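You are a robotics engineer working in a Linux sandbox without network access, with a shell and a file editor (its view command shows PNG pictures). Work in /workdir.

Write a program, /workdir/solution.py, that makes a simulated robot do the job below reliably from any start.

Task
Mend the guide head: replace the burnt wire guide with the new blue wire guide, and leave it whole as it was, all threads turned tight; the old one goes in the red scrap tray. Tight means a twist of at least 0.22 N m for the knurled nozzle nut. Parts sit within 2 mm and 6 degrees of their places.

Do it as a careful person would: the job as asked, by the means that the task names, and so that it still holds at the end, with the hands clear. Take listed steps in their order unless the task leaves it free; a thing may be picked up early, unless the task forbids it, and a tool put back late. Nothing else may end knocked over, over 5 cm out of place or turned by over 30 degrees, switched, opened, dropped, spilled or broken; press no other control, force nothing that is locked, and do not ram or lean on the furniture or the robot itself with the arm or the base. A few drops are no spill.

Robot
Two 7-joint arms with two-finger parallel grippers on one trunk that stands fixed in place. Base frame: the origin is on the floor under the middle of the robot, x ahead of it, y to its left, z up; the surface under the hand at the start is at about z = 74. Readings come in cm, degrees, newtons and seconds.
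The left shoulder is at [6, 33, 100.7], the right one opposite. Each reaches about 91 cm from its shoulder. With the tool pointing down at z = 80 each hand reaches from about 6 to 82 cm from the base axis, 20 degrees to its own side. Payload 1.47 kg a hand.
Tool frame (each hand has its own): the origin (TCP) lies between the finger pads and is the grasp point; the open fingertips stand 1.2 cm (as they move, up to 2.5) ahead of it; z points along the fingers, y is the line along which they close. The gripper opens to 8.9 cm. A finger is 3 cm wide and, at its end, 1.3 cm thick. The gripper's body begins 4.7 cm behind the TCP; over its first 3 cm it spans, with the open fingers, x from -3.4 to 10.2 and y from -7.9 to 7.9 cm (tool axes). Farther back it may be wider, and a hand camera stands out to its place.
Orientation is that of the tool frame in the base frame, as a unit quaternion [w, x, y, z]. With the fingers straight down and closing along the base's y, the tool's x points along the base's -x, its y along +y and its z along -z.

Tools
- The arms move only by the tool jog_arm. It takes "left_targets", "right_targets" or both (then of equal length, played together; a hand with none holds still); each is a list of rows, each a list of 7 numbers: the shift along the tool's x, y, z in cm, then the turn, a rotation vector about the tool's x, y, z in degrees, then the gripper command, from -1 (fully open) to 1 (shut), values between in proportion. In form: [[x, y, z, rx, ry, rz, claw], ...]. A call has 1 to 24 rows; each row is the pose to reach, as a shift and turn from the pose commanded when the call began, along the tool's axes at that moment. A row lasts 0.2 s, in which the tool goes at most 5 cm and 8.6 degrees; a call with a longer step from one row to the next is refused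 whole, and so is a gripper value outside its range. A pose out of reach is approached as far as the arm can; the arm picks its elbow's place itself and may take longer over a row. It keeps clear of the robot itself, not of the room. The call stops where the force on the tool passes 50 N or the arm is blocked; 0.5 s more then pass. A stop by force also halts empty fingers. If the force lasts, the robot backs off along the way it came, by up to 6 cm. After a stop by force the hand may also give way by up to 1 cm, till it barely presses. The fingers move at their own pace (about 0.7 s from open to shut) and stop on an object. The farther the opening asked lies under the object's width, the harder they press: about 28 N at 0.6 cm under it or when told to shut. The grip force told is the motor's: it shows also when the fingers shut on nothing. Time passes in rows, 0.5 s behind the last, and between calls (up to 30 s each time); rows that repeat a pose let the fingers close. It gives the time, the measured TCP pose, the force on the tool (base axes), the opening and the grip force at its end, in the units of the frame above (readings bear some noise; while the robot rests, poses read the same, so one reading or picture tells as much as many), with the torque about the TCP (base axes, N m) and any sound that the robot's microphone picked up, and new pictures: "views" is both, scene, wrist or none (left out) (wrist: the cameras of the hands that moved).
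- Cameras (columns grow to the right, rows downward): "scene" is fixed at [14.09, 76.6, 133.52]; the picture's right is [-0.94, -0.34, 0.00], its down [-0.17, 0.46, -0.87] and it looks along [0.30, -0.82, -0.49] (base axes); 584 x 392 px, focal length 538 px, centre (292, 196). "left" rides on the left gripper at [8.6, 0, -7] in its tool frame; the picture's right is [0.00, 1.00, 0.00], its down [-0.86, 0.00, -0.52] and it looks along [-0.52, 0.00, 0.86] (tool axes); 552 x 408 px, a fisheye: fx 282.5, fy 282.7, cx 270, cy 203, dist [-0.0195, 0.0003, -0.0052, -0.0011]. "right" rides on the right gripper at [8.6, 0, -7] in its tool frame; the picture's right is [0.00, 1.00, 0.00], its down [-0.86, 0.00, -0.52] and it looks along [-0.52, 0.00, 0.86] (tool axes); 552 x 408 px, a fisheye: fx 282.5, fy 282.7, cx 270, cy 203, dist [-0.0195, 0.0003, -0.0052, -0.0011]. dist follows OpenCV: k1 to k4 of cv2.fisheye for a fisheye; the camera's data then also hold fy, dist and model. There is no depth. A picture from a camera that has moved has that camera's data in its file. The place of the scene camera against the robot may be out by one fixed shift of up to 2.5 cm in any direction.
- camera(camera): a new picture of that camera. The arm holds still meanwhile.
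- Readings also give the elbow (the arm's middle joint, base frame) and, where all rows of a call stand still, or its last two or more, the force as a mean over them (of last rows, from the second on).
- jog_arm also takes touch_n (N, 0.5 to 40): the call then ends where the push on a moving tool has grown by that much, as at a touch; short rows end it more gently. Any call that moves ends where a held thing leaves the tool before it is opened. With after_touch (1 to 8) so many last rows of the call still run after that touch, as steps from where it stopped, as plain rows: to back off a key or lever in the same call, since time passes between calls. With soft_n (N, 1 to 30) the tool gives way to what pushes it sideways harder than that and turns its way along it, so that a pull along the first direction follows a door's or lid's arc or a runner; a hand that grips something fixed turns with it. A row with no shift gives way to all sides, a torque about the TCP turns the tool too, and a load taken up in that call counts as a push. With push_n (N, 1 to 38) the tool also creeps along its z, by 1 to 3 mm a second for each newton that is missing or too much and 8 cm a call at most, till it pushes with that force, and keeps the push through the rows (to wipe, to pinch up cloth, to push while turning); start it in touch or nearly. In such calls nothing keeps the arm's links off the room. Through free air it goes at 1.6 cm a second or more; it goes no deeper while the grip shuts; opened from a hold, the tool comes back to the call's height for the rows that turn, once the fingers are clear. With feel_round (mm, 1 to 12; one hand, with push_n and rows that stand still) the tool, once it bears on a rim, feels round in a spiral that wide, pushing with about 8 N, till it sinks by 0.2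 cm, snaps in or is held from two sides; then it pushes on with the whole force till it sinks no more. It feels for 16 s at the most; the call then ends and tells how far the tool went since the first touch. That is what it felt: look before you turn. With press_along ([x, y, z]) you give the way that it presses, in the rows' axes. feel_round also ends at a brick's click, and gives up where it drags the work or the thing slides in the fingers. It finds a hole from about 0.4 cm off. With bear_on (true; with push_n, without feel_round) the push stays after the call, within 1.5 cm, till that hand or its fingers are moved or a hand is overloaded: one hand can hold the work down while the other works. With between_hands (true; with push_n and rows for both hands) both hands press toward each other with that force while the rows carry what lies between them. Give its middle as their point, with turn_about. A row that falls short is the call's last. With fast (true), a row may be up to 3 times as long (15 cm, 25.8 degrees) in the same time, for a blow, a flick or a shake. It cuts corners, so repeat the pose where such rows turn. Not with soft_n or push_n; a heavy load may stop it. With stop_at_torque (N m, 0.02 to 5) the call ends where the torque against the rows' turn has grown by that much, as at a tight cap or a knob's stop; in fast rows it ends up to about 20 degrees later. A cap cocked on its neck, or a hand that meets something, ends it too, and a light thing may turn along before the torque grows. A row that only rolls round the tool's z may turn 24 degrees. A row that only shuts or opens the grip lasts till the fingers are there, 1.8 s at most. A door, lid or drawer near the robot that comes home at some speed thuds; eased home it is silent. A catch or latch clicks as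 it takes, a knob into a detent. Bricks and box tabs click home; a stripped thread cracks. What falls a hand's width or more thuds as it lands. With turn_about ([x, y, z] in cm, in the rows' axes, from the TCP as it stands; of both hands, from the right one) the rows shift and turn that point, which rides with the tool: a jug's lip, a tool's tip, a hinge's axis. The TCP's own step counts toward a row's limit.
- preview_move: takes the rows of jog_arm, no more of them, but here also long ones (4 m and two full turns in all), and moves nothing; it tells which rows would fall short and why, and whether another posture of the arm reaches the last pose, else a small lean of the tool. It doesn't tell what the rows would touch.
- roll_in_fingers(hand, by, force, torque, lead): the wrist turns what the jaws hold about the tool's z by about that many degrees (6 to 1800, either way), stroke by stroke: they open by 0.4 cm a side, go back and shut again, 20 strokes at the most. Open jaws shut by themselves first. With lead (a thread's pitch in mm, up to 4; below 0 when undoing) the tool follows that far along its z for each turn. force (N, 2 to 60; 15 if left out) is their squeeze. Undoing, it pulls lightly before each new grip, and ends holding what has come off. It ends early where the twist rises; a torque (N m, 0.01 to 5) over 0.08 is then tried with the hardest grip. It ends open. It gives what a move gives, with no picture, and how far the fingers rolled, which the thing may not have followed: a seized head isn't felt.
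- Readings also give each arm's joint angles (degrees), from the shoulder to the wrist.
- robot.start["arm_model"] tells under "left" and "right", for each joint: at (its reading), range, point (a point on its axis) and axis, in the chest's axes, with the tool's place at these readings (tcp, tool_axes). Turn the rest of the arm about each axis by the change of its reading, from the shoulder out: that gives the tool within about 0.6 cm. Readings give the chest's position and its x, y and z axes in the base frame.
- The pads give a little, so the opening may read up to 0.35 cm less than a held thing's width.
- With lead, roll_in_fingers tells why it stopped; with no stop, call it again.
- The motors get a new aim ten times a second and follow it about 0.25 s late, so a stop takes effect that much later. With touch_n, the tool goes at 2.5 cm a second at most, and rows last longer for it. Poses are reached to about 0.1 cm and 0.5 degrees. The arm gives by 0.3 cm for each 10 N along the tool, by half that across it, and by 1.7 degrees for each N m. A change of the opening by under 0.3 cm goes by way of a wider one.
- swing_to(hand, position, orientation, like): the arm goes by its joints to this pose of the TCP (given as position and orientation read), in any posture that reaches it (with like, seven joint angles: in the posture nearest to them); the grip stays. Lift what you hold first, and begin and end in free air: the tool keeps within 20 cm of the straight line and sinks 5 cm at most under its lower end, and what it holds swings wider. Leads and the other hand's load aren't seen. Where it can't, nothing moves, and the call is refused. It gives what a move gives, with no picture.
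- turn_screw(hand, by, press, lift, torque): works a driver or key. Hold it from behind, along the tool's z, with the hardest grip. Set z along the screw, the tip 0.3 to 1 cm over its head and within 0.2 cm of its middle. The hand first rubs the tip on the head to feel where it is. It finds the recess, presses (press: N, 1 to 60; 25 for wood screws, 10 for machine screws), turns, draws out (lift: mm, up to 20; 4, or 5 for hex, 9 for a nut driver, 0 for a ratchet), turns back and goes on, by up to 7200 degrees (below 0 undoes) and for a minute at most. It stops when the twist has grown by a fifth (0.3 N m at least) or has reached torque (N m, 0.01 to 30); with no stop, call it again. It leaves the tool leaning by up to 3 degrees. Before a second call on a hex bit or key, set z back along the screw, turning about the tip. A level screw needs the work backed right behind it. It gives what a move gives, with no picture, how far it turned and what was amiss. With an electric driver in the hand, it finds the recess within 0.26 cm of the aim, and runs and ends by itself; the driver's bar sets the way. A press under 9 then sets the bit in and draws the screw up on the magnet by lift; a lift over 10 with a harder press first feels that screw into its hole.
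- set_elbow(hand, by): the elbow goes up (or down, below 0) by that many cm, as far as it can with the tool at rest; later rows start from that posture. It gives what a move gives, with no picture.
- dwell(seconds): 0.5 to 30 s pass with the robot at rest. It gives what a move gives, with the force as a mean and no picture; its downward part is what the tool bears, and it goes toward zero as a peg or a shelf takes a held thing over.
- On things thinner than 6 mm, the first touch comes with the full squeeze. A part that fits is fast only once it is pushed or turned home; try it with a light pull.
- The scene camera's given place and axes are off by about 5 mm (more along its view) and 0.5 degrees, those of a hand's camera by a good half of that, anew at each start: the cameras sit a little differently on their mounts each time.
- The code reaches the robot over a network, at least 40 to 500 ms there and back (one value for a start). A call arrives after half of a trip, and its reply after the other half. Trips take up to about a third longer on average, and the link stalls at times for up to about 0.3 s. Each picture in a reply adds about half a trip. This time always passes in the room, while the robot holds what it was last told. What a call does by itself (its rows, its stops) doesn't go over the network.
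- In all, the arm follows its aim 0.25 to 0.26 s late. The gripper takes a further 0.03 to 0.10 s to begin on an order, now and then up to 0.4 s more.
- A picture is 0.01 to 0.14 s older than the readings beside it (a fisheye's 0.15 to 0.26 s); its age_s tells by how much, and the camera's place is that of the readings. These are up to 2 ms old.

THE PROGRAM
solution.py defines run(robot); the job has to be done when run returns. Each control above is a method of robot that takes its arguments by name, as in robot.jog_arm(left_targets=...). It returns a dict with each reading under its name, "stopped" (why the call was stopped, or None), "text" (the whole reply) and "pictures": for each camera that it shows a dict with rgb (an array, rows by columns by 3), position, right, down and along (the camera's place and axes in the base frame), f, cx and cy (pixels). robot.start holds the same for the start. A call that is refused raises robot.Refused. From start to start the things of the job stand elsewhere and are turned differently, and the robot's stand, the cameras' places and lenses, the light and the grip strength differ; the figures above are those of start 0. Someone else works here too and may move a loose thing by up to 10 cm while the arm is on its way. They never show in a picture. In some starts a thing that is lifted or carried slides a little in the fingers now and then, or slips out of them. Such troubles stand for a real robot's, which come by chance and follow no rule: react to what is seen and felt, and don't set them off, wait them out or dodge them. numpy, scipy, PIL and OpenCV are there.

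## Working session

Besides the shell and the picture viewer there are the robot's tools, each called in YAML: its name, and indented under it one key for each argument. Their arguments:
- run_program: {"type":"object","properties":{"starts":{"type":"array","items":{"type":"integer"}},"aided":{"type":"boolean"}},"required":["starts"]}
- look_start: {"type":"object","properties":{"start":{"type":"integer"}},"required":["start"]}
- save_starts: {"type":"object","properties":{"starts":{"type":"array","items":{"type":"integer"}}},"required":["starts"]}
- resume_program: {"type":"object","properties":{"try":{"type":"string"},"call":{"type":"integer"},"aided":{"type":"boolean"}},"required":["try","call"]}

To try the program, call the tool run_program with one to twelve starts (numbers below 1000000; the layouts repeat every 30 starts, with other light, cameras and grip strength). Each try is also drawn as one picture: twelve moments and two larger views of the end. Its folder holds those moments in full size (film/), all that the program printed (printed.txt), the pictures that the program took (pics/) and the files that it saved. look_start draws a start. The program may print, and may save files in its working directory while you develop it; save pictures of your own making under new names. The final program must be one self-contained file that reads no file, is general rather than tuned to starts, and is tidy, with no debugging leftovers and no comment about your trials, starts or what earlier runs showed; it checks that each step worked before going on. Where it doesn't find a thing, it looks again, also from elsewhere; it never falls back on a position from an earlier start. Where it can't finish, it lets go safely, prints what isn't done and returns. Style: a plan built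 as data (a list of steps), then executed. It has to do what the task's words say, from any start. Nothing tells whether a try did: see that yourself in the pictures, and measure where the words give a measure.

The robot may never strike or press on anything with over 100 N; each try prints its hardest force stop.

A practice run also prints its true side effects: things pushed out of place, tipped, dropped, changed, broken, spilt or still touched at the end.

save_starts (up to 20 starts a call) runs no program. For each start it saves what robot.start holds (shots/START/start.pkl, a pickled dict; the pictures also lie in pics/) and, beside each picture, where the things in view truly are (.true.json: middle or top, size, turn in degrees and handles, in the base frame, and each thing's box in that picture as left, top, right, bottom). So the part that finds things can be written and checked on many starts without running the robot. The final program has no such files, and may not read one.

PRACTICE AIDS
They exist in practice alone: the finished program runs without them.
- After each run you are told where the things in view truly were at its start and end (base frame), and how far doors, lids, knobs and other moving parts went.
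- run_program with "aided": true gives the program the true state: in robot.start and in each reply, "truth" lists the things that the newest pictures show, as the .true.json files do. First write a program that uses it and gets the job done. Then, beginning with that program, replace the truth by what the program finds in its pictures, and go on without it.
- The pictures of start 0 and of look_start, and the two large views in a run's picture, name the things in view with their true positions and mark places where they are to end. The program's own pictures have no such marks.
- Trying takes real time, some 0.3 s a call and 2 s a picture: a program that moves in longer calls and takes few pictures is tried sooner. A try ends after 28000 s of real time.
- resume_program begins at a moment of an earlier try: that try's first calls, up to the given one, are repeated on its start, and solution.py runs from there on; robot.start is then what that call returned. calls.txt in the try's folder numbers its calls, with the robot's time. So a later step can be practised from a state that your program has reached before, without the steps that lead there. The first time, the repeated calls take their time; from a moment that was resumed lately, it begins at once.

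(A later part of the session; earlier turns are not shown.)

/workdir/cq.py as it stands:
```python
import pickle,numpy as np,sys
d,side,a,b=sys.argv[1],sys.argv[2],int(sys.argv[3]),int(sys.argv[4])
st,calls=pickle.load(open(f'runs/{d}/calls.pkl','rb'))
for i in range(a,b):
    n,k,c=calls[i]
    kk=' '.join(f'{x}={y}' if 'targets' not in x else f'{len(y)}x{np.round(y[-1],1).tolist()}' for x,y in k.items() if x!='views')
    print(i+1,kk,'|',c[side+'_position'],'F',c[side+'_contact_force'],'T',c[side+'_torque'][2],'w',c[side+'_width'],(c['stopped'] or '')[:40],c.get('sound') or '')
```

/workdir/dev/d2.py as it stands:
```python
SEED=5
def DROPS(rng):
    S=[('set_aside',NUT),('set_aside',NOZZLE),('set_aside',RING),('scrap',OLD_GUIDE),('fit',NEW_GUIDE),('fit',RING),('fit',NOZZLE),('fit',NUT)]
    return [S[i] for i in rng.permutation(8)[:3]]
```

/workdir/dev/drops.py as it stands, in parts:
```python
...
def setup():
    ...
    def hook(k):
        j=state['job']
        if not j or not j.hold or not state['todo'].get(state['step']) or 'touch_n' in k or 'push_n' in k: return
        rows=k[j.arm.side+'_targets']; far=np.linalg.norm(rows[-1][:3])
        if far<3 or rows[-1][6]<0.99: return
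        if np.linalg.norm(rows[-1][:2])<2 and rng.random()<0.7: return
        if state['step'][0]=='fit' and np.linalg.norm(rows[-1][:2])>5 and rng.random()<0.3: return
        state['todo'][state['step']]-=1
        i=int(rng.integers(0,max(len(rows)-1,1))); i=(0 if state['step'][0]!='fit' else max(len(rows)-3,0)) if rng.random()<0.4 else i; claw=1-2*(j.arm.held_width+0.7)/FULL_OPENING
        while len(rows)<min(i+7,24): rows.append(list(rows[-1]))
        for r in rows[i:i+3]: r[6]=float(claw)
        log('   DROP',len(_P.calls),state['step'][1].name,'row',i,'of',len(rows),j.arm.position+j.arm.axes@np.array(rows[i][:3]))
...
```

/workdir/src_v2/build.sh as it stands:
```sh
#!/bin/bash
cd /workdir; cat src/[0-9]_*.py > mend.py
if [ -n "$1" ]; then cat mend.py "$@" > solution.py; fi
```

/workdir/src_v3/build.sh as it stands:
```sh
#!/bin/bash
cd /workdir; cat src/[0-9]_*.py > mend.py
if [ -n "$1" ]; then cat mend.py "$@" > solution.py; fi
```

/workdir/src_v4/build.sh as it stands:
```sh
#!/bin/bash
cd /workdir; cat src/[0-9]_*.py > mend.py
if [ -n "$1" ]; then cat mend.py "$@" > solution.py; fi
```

```bash
cd /workdir; python3 cq.py 032_start317 left 48 101 | sed 's/0\.0,/0,/g; s/-0,/0,/g' | grep -v "^[0-9]* 2x\|-0.3\]" | cut -c1-150; grep -n -B6 -A3 "FEEL" runs/032_start31[2379]/out.txt | grep -v "slide\|head" | cut -c14-120
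```

```text
49 16x[0, 0, -0.1, 0, 0, -240, 1.0] | [33.01, -1.99, 84.73] F [-5.1, 2.1, 2.9] T -0.04 w 4.45  
50 8x[0, 0, -0.7, 0, 0, 0, 1.0] touch_n=4 | [33.01, -1.99, 84.73] F [-2.6, 0.7, 0.3] T -0.04 w 4.45 stopped in row 1 (left hand): the force  
58 1x[0, 0, 0, 0, 0, 0, 1.0] | [33.01, -1.98, 84.84] F [0.8, -0.9, 0.5] T -0.01 w 4.44  
60 16x[0, 0, -0.1, 0, 0, -240, 1.0] | [33.03, -1.98, 84.94] F [-0.8, 1.4, 3.3] T -0.03 w 4.44  
61 8x[0, 0, -0.7, -0.1, 0, 0, 1.0] touch_n=4 | [33.03, -1.98, 84.94] F [-1.9, 2.3, 2.3] T 0.0 w 4.44 stopped in row 4 (left hand): the force  
69 1x[0, 0, 0, 0, 0, 0, 1.0] | [32.99, -1.99, 84.98] F [0.3, 0.3, -0.6] T 0.06 w 4.41  
71 16x[0, 0, -0.1, 0, 0, -240, 1.0] | [33.01, -1.97, 85.1] F [-0.4, 0, 0.2] T 0.02 w 4.41  
72 8x[0, 0, -0.7, 0.1, 0, 0, 1.0] touch_n=4 | [33.01, -1.97, 85.1] F [-0.9, -0.5, -0.5] T 0.03 w 4.41 stopped in row 4 (left hand): the force  
80 1x[0, 0, 0, 0, 0, 0, 1.0] | [32.99, -2.0, 84.97] F [-1.4, 2.0, 1.5] T 0.01 w 4.45  
82 16x[0, 0, -0.1, 0, 0, -240, 1.0] | [33.03, -1.98, 85.06] F [1.2, 2.7, 3.0] T -0.02 w 4.45  
83 8x[0, 0, -0.7, 0.1, 0, 0, 1.0] touch_n=4 | [33.03, -1.98, 85.06] F [1.4, 0.5, 0.7] T 0.01 w 4.45 stopped in row 3 (left hand): the force  
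93 16x[0, 0, -0.1, 0, 0, -240, 1.0] | [33.0, -1.94, 85.19] F [-0.5, 0.9, 1.6] T 0.0 w 4.44  
94 8x[0, 0, -0.7, 0, 0, 0, 1.0] touch_n=4 | [32.9, -1.94, 85.9] F [0.3, 0, -0.8] T -0.04 w 4.44  
95 9x[0, 0, -2.5, 0, 0, 0, 1.0] touch_n=7 | [33.01, -2.0, 86.71] F [-0.4, 0.4, -1.0] T -0.04 w 4.44 stopped in row 5 (left hand): the force  
96 9x[0, 0, -2.5, 0.1, 0, 0, 1.0] touch_n=7 | [32.99, -2.0, 86.71] F [-1.1, -0.5, -0.8] T 0.01 w 4.44 stopped in row 3 (left hand): the force  
98 1x[0, 0, 0, 0, 0, 0, -0.4] | [32.95, -1.87, 86.71] F [0.2, -0.4, 0.9] T -0.01 w 6.08  
99 9x[0, 0, -2.5, 0.2, 0, 0, -0.4] touch_n=7 | [32.92, -1.94, 89.18] F [0.6, 0.1, -0.1] T -0.03 w 6.08  
100 5x[0.1, 0, -9.8, -0.2, -0.2, 0.1, -0.4] | [32.91, -1.97, 99.09] F [0.6, 0.2, -0.1] T 0.06 w 6.08  
101 1x[0, 0, 0, 0, 0, 0, -1.0] | [32.9, -1.98, 99.06] F [-0.3, 0, 0.0] T 0.02 w 8.87  
t312/out.txt-86-      held vs seat [-0.99 -3.32  7.14] F [-0.3 -0.3 -1.7]
t312/out.txt-88-      held vs seat [ 0.05 -0.08  5.39] F [ 0.   0.4 -0.9]
t312/out.txt-90-      held vs seat [ 0.04 -0.    0.7 ] F [-1.8 -2.3  0.4]
t312/out.txt:91:      FEEL ROUND
t312/out.txt-93-      held vs seat [-0.01 -0.01  0.42] F [ 0.6 -0.4  0.6]
t312/out.txt-94-[350] t 577.20 tighten left nozzle nut

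t313/out.txt-85-      held vs seat [3.55 0.24 3.73] F [ 0.1  0.8 -0.6]
t313/out.txt-87-      held vs seat [-0.05 -0.    2.2 ] F [-0.4  0.4  0.5]
t313/out.txt-89-      held vs seat [ 0.12 -0.01  1.09] F [ 1.5 -0.8 -0.1]
t313/out.txt:90:      FEEL ROUND
t313/out.txt-92-      held vs seat [ 0.21 -0.   -0.12] F [-0.6  1.  -0.4]

t317/out.txt-126-      held vs seat [-1.95 -2.94  7.04] F [-0.6  0.  -2.2]
t317/out.txt-128-      held vs seat [-0.01 -0.01  5.49] F [-0.5 -0.1 -1. ]
t317/out.txt-130-      held vs seat [-0.01 -0.    0.68] F [ 0.  -0.8 -0.1]
t317/out.txt:131:      FEEL ROUND
t317/out.txt-133-      held vs seat [-0.08 -0.04  0.38] F [ 0.2 -5.9  1.2]
t317/out.txt-134-[502] t 916.20 tighten left nozzle nut

t319/out.txt-86-      held vs seat [-1.41 -3.17  7.18] F [ 1.  -0.9 -0.9]
t319/out.txt-88-      held vs seat [-0.03  0.    5.53] F [ 0.6  0.4 -1.5]
t319/out.txt-90-      held vs seat [ 0.03 -0.02  0.66] F [-0.9 -1.3  0.5]
t319/out.txt:91:      FEEL ROUND
t319/out.txt-93-      held vs seat [-0.05 -0.09  0.41] F [-1.  -0.5 -0.1]
t319/out.txt-94-[353] t 643.00 tighten left nozzle nut
```

```bash
cd /workdir; cp -r src src_v5; cp mend.py mend_v5.py; sed -i 's/SEED=5/SEED=6/; s/permutation(8)\[:3\]/permutation(8)[:4]/' dev/d2.py; sed -i 's/if rng.random()<0.4 else i/if rng.random()<0.2 else i/' dev/drops.py; src/build.sh dev/harness.py dev/drops.py dev/d2.py
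```

```text
(no output)
```

run_program:
  starts: [2,5,8,13,17,23]
  aided: true

```text
start 2: the program ran to its end; ended at 1936 s after 1091 calls; force stops 0; side effects: none; picture: runs/033_start2/film.png
truly, at the start (base frame, cm): blue wire guide middle [50.4, -3.7, 76.4], turned 100.0 degrees; jet nozzle middle [33.0, 3.0, 85.3], turned -90.0 degrees; knurled nozzle nut middle [33.0, 3.0, 83.3], turned -90.0 degrees; red scrap tray top [31.0, -14.0, 75.4], turned -90.0 degrees; guide head middle [33.0, 3.0, 78.9], turned -90.0 degrees; guide kit board middle [37.0, 3.0, 75.4], turned -90.0 degrees; guide head leaflet middle [69.2, 8.3, 87.3], turned -90.0 degrees; red scrap tray middle [31.0, -14.0, 76.2], turned -90.0 degrees; red parts case middle [43.0, -45.5, 74.8], turned 7.0 degrees; blue parts case middle [29.0, -46.0, 74.8], turned -8.0 degrees
truly, at the end (base frame, cm): blue wire guide middle [33.0, 3.1, 82.8], turned -14.0 degrees; jet nozzle middle [33.0, 3.1, 85.3], turned 97.0 degrees; knurled nozzle nut middle [33.0, 3.1, 83.3], turned 176.0 degrees; burnt wire guide middle [31.1, -14.0, 76.8], turned -93.0 degrees; red scrap tray top [31.0, -14.0, 75.4], turned -90.0 degrees; guide head middle [33.0, 3.1, 78.9], turned -91.0 degrees; guide kit board middle [37.0, 3.0, 75.4], turned -90.0 degrees; red scrap tray middle [31.0, -14.0, 76.2], turned -90.0 degrees; guide head leaflet middle [69.4, 8.3, 87.3], turned -91.0 degrees
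truly, parts that move: brown mailer left inner wall turns from 90 (shut) to 0 (open) degrees: 0 at the start, 0 to 0 on the way, 0 at the end
set aside nozzle nut: the part left the fingers
set aside nozzle nut: the fingers did not close on the part
set aside nozzle nut: the fingers did not close on the part
set aside nozzle nut: the fingers did not close on the part
set aside nozzle nut: the fingers did not close on the part
set aside jet nozzle: the part left the fingers
fit blue wire guide: the part left the fingers
fit nozzle nut: the part left the fingers
The nut bears 0.31 N m.
Done: the new guide is in the head and the burnt one in the tray.

start 5: the program ran to its end; ended at 3245 s after 1598 calls; force stops 0; side effects: none; picture: runs/033_start5/film.png
truly, at the start (base frame, cm): blue wire guide middle [45.5, 8.2, 76.4], turned -2.0 degrees; jet nozzle middle [33.0, 8.0, 85.3], turned -90.0 degrees; knurled nozzle nut middle [33.0, 8.0, 83.3], turned -90.0 degrees; red scrap tray top [42.6, -14.9, 75.4], turned -127.0 degrees; red scrap tray middle [42.6, -14.9, 76.2], turned -127.0 degrees; guide head middle [33.0, 8.0, 78.9], turned -90.0 degrees; guide kit board middle [37.0, 8.0, 75.4], turned -90.0 degrees; guide head leaflet middle [69.0, 20.0, 87.3], turned -84.0 degrees
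truly, at the end (base frame, cm): retaining ring middle [33.0, 8.1, 83.3], turned -83.0 degrees; jet nozzle middle [33.0, 8.1, 85.3], turned 132.0 degrees; knurled nozzle nut middle [18.4, -11.4, 75.3], turned 179.0 degrees; burnt wire guide middle [42.6, -15.0, 76.8], turned -177.0 degrees; red scrap tray top [42.6, -14.9, 75.4], turned -127.0 degrees; guide head middle [33.0, 8.0, 78.9], turned -90.0 degrees; red scrap tray middle [42.6, -14.9, 76.2], turned -127.0 degrees; blue parts case middle [29.0, -41.0, 74.8], turned -8.0 degrees; guide kit board middle [37.0, 8.0, 75.4], turned -90.0 degrees; brown mailer left inner wall middle [33.1, -52.6, 74.1], turned to 0.0 degrees (shut 90.0, open 0.0); brown mailer left wall top middle [33.1, -55.8, 74.1], turned to 0.0 degrees (shut 90.0, open 0.0); red parts case middle [43.0, -40.5, 74.8], turned 7.0 degrees; brown mailer left outer wall middle [33.1, -59.0, 74.1], turned to -0.0 degrees (shut 90.0, open 0.0); brown mailer left front ear middle [25.1, -60.0, 74.1], turned to -0.0 degrees (shut 90.0, open 0.0); brown mailer left back ear middle [41.1, -59.9, 74.1], turned to 0.0 degrees (shut 90.0, open 0.0); brown mailer front wall middle [25.0, -71.0, 74.1], turned to -0.0 degrees (shut 90.0, open 0.0)
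truly, parts that move: brown mailer left inner wall turns from 90 (shut) to 0 (open) degrees: 0 at the start, 0 to 0 on the way, 0 at the end; brown mailer left wall top turns from 90 (shut) to 0 (open) degrees: 0 at the start, 0 to 0 on the way, 0 at the end; brown mailer left outer wall turns from 90 (shut) to 0 (open) degrees: -0 at the start, -0 to -0 on the way, -0 at the end; brown mailer left front ear turns from 90 (shut) to 0 (open) degrees: -0 at the start, -0 to -0 on the way, -0 at the end; brown mailer left back ear turns from 90 (shut) to 0 (open) degrees: 0 at the start, 0 to 0 on the way, 0 at the end; brown mailer left lid wing turns from 90 (shut) to 0 (open) degrees: 0 at the start, 0 to 0 on the way, 0 at the end; brown mailer front wall turns from 90 (shut) to 0 (open) degrees: -0 at the start, -0 to -0 on the way, -0 at the end
set aside nozzle nut: the part left the fingers
scrap burnt wire guide: the part left the fingers
fit blue wire guide: the blue wire guide is not where it was
fit blue wire guide: the part left the fingers
fit nozzle nut: the fingers cannot get at the nozzle nut
fit nozzle nut: the fingers cannot get at the nozzle nut
fit nozzle nut: the fingers cannot get at the nozzle nut
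fit nozzle nut: the fingers cannot get at the nozzle nut
fit nozzle nut: the fingers cannot get at the nozzle nut
fit nozzle nut: the fingers cannot get at the nozzle nut
fit nozzle nut: the fingers cannot get at the nozzle nut
fit nozzle nut: the fingers cannot get at the nozzle nut
Not done: fit nozzle nut; tighten nozzle nut

start 8: the program ran to its end; ended at 1485 s after 1005 calls; force stops 0; side effects: none; picture: runs/033_start8/film.png
truly, at the start (base frame, cm): blue wire guide middle [43.5, 8.2, 76.4], turned 17.0 degrees; jet nozzle middle [33.0, 8.0, 85.3], turned -90.0 degrees; knurled nozzle nut middle [33.0, 8.0, 83.3], turned -90.0 degrees; red scrap tray top [34.8, -8.7, 75.4], turned 30.0 degrees; red scrap tray middle [34.8, -8.7, 76.2], turned 30.0 degrees; guide head middle [33.0, 8.0, 78.9], turned -90.0 degrees; guide kit board middle [37.0, 8.0, 75.4], turned -90.0 degrees; red parts case middle [43.0, -40.5, 74.8], turned 7.0 degrees; blue parts case middle [29.0, -41.0, 74.8], turned -8.0 degrees
truly, at the end (base frame, cm): blue wire guide middle [32.9, 7.8, 82.8], turned 13.0 degrees; jet nozzle middle [32.9, 7.8, 85.3], turned -112.0 degrees; knurled nozzle nut middle [33.0, 7.8, 83.3], turned 28.0 degrees; burnt wire guide middle [34.7, -9.1, 76.8], turned -155.0 degrees; red scrap tray top [34.8, -8.7, 75.4], turned 30.0 degrees; guide head middle [33.0, 7.8, 78.9], turned -91.0 degrees; guide kit board middle [37.0, 8.0, 75.4], turned -90.0 degrees; red scrap tray middle [34.8, -8.7, 76.2], turned 30.0 degrees; guide head leaflet middle [70.6, 7.8, 87.3], turned -87.0 degrees
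truly, parts that move: brown mailer left inner wall turns from 90 (shut) to 0 (open) degrees: 0 at the start, 0 to 0 on the way, 0 at the end
set aside jet nozzle: the part left the fingers
fit blue wire guide: the part left the fingers
fit retaining ring: the part left the fingers
fit jet nozzle: the part left the fingers
The nut bears 0.34 N m.
Done: the new guide is in the head and the burnt one in the tray.

start 13: the program ran to its end; ended at 1450 s after 861 calls; force stops 0; side effects: none; picture: runs/033_start13/film.png
truly, at the start (base frame, cm): blue wire guide middle [49.1, -10.3, 76.4], turned -102.0 degrees; jet nozzle middle [33.0, 3.0, 85.3], turned -90.0 degrees; knurled nozzle nut middle [33.0, 3.0, 83.3], turned -90.0 degrees; red scrap tray top [31.0, -14.0, 75.4], turned -90.0 degrees; guide head middle [33.0, 3.0, 78.9], turned -90.0 degrees; red scrap tray middle [31.0, -14.0, 76.2], turned -90.0 degrees; guide kit board middle [37.0, 3.0, 75.4], turned -90.0 degrees; red parts case middle [43.0, -45.5, 74.8], turned 7.0 degrees; blue parts case middle [29.0, -46.0, 74.8], turned -8.0 degrees; guide head leaflet middle [73.1, 2.1, 87.3], turned -94.0 degrees
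truly, at the end (base frame, cm): blue wire guide middle [33.0, 3.0, 82.8], turned 152.0 degrees; jet nozzle middle [33.0, 3.0, 85.3], turned 61.0 degrees; knurled nozzle nut middle [33.0, 3.0, 83.3], turned -157.0 degrees; burnt wire guide middle [31.0, -15.0, 76.4], turned 142.0 degrees; red scrap tray top [31.0, -14.7, 75.4], turned -88.0 degrees; guide head middle [33.0, 3.0, 78.9], turned -90.0 degrees; guide kit board middle [37.0, 3.0, 75.4], turned -90.0 degrees; red scrap tray middle [31.0, -14.7, 76.2], turned -88.0 degrees; guide head leaflet middle [73.1, 2.1, 87.3], turned -94.0 degrees
truly, parts that move: brown mailer left inner wall turns from 90 (shut) to 0 (open) degrees: 0 at the start, 0 to 0 on the way, 0 at the end
scrap burnt wire guide: the part left the fingers
fit blue wire guide: the part left the fingers
fit jet nozzle: the part left the fingers
fit nozzle nut: the part left the fingers
The nut bears 0.30 N m.
Done: the new guide is in the head and the burnt one in the tray.

start 17: the program ran to its end; ended at 1274 s after 760 calls; force stops 6, the hardest at 95 N; side effects: pressed on the robot itself with the arm or base; picture: runs/033_start17/film.png
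truly, at the start (base frame, cm): blue wire guide middle [41.1, 2.0, 76.4], turned 40.0 degrees; jet nozzle middle [33.0, -2.0, 85.3], turned -90.0 degrees; knurled nozzle nut middle [33.0, -2.0, 83.3], turned -90.0 degrees; red scrap tray top [40.0, -22.6, 75.4], turned -40.0 degrees; red scrap tray middle [40.0, -22.6, 76.2], turned -40.0 degrees; guide head leaflet middle [68.6, 11.7, 87.3], turned -83.0 degrees; guide head middle [33.0, -2.0, 78.9], turned -90.0 degrees; guide kit board middle [37.0, -2.0, 75.4], turned -90.0 degrees; red parts case middle [43.0, -50.5, 74.8], turned 7.0 degrees; blue parts case middle [29.0, -51.0, 74.8], turned -8.0 degrees
truly, at the end (base frame, cm): blue wire guide middle [41.1, 2.0, 76.4], turned 40.0 degrees; retaining ring middle [31.5, -14.8, 75.5], turned -107.0 degrees; jet nozzle middle [33.3, 11.1, 76.4], turned 131.0 degrees; knurled nozzle nut middle [44.5, -4.9, 76.3], turned -96.0 degrees; burnt wire guide middle [30.9, -39.8, 75.4], turned -31.0 degrees; red scrap tray top [40.0, -22.6, 75.4], turned -40.0 degrees; red scrap tray middle [40.0, -22.6, 76.2], turned -40.0 degrees; blue parts case middle [29.0, -51.0, 74.8], turned -8.0 degrees; guide head middle [33.0, -2.0, 78.9], turned -90.0 degrees; red parts case middle [43.0, -50.5, 74.8], turned 7.0 degrees; guide kit board middle [37.0, -2.0, 75.4], turned -90.0 degrees; brown mailer left inner wall middle [33.1, -62.6, 74.1], turned to 0.0 degrees (shut 90.0, open 0.0); brown mailer left wall top middle [33.1, -65.8, 74.1], turned to 0.0 degrees (shut 90.0, open 0.0)
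truly, parts that move: brown mailer left inner wall turns from 90 (shut) to 0 (open) degrees: 0 at the start, 0 to 0 on the way, 0 at the end; brown mailer left wall top turns from 90 (shut) to 0 (open) degrees: 0 at the start, 0 to 0 on the way, 0 at the end; brown mailer left outer wall turns from 90 (shut) to 0 (open) degrees: -0 at the start, -0 to -0 on the way, -0 at the end; brown mailer left front ear turns from 90 (shut) to 0 (open) degrees: -0 at the start, -0 to -0 on the way, -0 at the end; brown mailer left back ear turns from 90 (shut) to 0 (open) degrees: 0 at the start, 0 to 0 on the way, 0 at the end
set aside nozzle nut: the part shifted in the fingers
set aside nozzle nut: the nut is back on its thread
set aside nozzle nut: the part left the fingers
set aside retaining ring: the part left the fingers
scrap burnt wire guide: the part left the fingers
scrap burnt wire guide: the arm fell short of its goal
scrap burnt wire guide: the hand touched something on its way down
scrap burnt wire guide: the hand touched something on its way down
scrap burnt wire guide: the hand touched something on its way down
scrap burnt wire guide: the hand touched something on its way down
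scrap burnt wire guide: the arm met something on its way
scrap burnt wire guide: the arm met something on its way
scrap burnt wire guide: the arm met something on its way
scrap burnt wire guide: the arm met something on its way
scrap burnt wire guide: the arm met something on its way
scrap burnt wire guide: the arm met something on its way
scrap burnt wire guide: the arm met something on its way
scrap burnt wire guide: the arm fell short of its goal
scrap burnt wire guide: the hand touched something on its way down
scrap burnt wire guide: the hand touched something on its way down
scrap burnt wire guide: the hand touched something on its way down
scrap burnt wire guide: the hand touched something on its way down
Not done: scrap burnt wire guide; fit blue wire guide; fit retaining ring; fit jet nozzle; fit nozzle nut; tighten nozzle nut

start 23: the program ran to its end; ended at 1089 s after 624 calls; force stops 0; side effects: guide worn was dropped, not set down; picture: runs/033_start23/film.png
truly, at the start (base frame, cm): blue wire guide middle [29.9, 9.6, 76.4], turned 15.0 degrees; jet nozzle middle [38.0, 8.0, 85.3], turned -90.0 degrees; knurled nozzle nut middle [38.0, 8.0, 83.3], turned -90.0 degrees; red scrap tray top [40.4, -10.4, 75.4], turned 80.0 degrees; red scrap tray middle [40.4, -10.4, 76.2], turned 80.0 degrees; guide head middle [38.0, 8.0, 78.9], turned -90.0 degrees; guide kit board middle [42.0, 8.0, 75.4], turned -90.0 degrees
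truly, at the end (base frame, cm): jet nozzle middle [38.0, 8.0, 85.3], turned 157.0 degrees; knurled nozzle nut middle [38.0, 8.0, 83.3], turned -125.0 degrees; burnt wire guide middle [40.4, -8.6, 76.8], turned -126.0 degrees; red scrap tray top [40.4, -10.4, 75.4], turned 80.0 degrees; guide head middle [38.0, 8.0, 78.9], turned -90.0 degrees; guide kit board middle [42.0, 8.0, 75.4], turned -90.0 degrees; red scrap tray middle [40.4, -10.4, 76.2], turned 80.0 degrees; blue parts case middle [34.0, -41.0, 74.8], turned -8.0 degrees; brown mailer left inner wall middle [38.1, -52.6, 74.1], turned to 0.0 degrees (shut 90.0, open 0.0); brown mailer left wall top middle [38.1, -55.8, 74.1], turned to 0.0 degrees (shut 90.0, open 0.0); brown mailer left front ear middle [30.1, -60.0, 74.1], turned to -0.0 degrees (shut 90.0, open 0.0); brown mailer left outer wall middle [38.1, -59.0, 74.1], turned to -0.0 degrees (shut 90.0, open 0.0); red parts case middle [48.0, -40.5, 74.8], turned 7.0 degrees; guide head leaflet middle [74.9, -5.4, 87.3], turned -74.0 degrees; brown mailer left back ear middle [46.1, -60.0, 74.1], turned to 0.0 degrees (shut 90.0, open 0.0); brown mailer front wall middle [30.0, -71.0, 74.1], turned to -0.0 degrees (shut 90.0, open 0.0)
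truly, parts that move: brown mailer left inner wall turns from 90 (shut) to 0 (open) degrees: 0 at the start, 0 to 0 on the way, 0 at the end; brown mailer left wall top turns from 90 (shut) to 0 (open) degrees: 0 at the start, 0 to 0 on the way, 0 at the end; brown mailer left front ear turns from 90 (shut) to 0 (open) degrees: -0 at the start, -0 to -0 on the way, -0 at the end; brown mailer left outer wall turns from 90 (shut) to 0 (open) degrees: -0 at the start, -0 to -0 on the way, -0 at the end; brown mailer left back ear turns from 90 (shut) to 0 (open) degrees: 0 at the start, 0 to 0 on the way, 0 at the end; brown mailer front wall turns from 90 (shut) to 0 (open) degrees: -0 at the start, -0 to -0 on the way, -0 at the end
set aside nozzle nut: the part left the fingers
set aside retaining ring: the part left the fingers
scrap burnt wire guide: the part left the fingers
fit retaining ring: the retaining ring is not where it was
fit jet nozzle: the part left the fingers
The nut bears 0.30 N m.
Done: the new guide is in the head and the burnt one in the tray.
```

```bash
cd /workdir; grep -n -A42 "DROP.*burnt" runs/033_start17/out.txt | grep -v "spot\|tray \|head \[" | cut -c1-150 | head -40; grep -n FORCE runs/033_start17/out.txt | cut -c1-160
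```

```text
93:   DROP 360 burnt wire guide row 7 of 14 [ 39.92 -22.77  88.64]
94->> scrap burnt wire guide: the part left the fingers
95-[362] t 676.50 recover left 
96-[365] t 682.10 survey left
100-[381] t 709.00 scrap left burnt wire guide
101-[381] t 709.00 locate left burnt wire guide
102-    [381] free 40 q 0.16 at [33.05  1.67 80.47] tilt 79 err [ 2.15 41.47  5.07] true tilt 0 dt 1.11
103-    [381] free 40 q 0.12 at [ 40.78 -17.56  76.07] tilt 88 err [ 9.88 22.24  0.67] true tilt 0 dt 0.99
104-    [381] free 40 q 0.15 at [ 44.36 -16.37  76.07] tilt 36 err [13.46 23.43  0.67] true tilt 0 dt 0.94
105-    [381] free 40 q 0.57 at [ 30.96 -39.85  75.49] tilt 5 err [ 0.06 -0.05  0.09] true tilt 0 dt 1.03
106-   short 387 rm can: row 17 (row 17: the arm would meet the other arm; short by 0.5 cm and 0.0 degrees)
107-   short 388  arm can: row 1 (row 1: the arm would meet the other arm; short by 0.5 cm and 0.0 degrees)
108-   short 389  arm can: row 1 (row 1: the arm would meet the other arm; short by 0.5 cm and 0.0 degrees)
109-   short 390  arm can: row 1 (row 1: the arm would meet the other arm; short by 0.5 cm and 0.0 degrees)
110-   short 391  arm can: row 1 (row 1: the arm would meet the other arm; short by 0.5 cm and 0.0 degrees)
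111-   short 392  arm can: row 1 (row 1: the arm would meet the other arm; short by 0.6 cm and 0.0 degrees)
112-   short 393  arm can: row 1 (row 1: the arm would meet the other arm; short by 0.6 cm and 0.0 degrees)
113-   short 394  arm can: row 1 (row 1: the arm would meet the other arm; short by 0.4 cm and 0.0 degrees)
114-   short 395  arm can: row 1 (row 1: the arm would meet the other arm; short by 0.6 cm and 0.0 degrees)
115-   short 396  arm can: row 1 (row 1: the arm would meet the other arm; short by 0.5 cm and 0.0 degrees)
116-   short 397  arm can: row 1 (row 1: the arm would meet the other arm; short by 0.5 cm and 0.0 degrees)
117-   short 398  arm can: row 1 (row 1: the arm would meet the other arm; short by 0.5 cm and 0.0 degrees)
118-   short 399  arm can: row 1 (row 1: the arm would meet the other arm; short by 0.5 cm and 0.0 degrees)
119-   short 400  arm can: row 1 (row 1: the arm would meet the other arm; short by 0.5 cm and 0.0 degrees)
120-   short 401  arm can: row 1 (row 1: the arm would meet the other arm; short by 0.5 cm and 0.0 degrees)
121-   short 402  arm can: row 1 (row 1: the arm would meet the other arm; short by 0.5 cm and 0.0 degrees)
122-   short 403  arm can: row 1 (row 1: the arm would meet the other arm; short by 0.5 cm and 0.0 degrees)
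123-   short 404  arm can: row 1 (row 1: the arm would meet the other arm; short by 0.5 cm and 0.0 degrees)
124-   short 405  arm can: row 1 (row 1: the arm would meet the other arm; short by 0.5 cm and 0.0 degrees)
125-   short 406  arm can: row 1 (row 1: the arm would meet the other arm; short by 0.5 cm and 0.0 degrees)
126-   short 409  arm can: row 1 (row 1: the arm would meet the other arm; short by 0.4 cm and 7.0 degrees)
127-   short 410  arm can: row 1 (row 1: the arm would meet the other arm; short by 0.6 cm and 3.0 degrees)
128-   short 411  arm can: row 1 (row 1: the arm would meet the other arm; short by 0.4 cm and 3.0 degrees)
129-   short 412  arm can: row 1 (row 1: the arm would meet the other arm; short by 0.5 cm and 3.0 degrees)
130-   short 413  arm can: row 1 (row 1: the arm would meet the other arm; short by 0.5 cm and 3.0 degrees)
131-   short 414  arm can: row 1 (row 1: the arm would meet the other arm; short by 0.5 cm and 3.0 degrees)
132-   short 415  arm can: row 1 (row 1: the arm would meet the other arm; short by 0.5 cm and 3.0 degrees)
133-   short 416  arm can: row 1 (row 1: the arm would meet the other arm; short by 0.5 cm and 3.0 degrees)
134-   short 417  arm can: row 1 (row 1: the arm would meet the other arm; short by 0.5 cm and 3.0 degrees)
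135-   short 418  arm can: row 1 (row 1: the arm would meet the other arm; short by 0.5 cm and 3.0 degrees)
242:   FORCE STOP 572 stopped in row 3 (right hand): the force on the tool passed its limit at 57 N (the readings are from after the stop) (hand on the other ar
246:   FORCE STOP 574 stopped in row 3 (right hand): the force on the tool passed its limit at 58 N (the readings are from after the stop) (hand on the other ar
250:   FORCE STOP 576 stopped in row 3 (right hand): the force on the tool passed its limit at 60 N (the readings are from after the stop) (hand on the other ar
254:   FORCE STOP 578 stopped in row 3 (right hand): the force on the tool passed its limit at 95 N (the readings are from after the stop) (hand on the other ar
258:   FORCE STOP 580 stopped in row 2 (right hand): the force on the tool passed its limit at 64 N (the readings are from after the stop) (hand on the other ar
262:   FORCE STOP 582 stopped in row 2 (right hand): the force on the tool passed its limit at 62 N (the readings are from after the stop) (hand on the other ar
```

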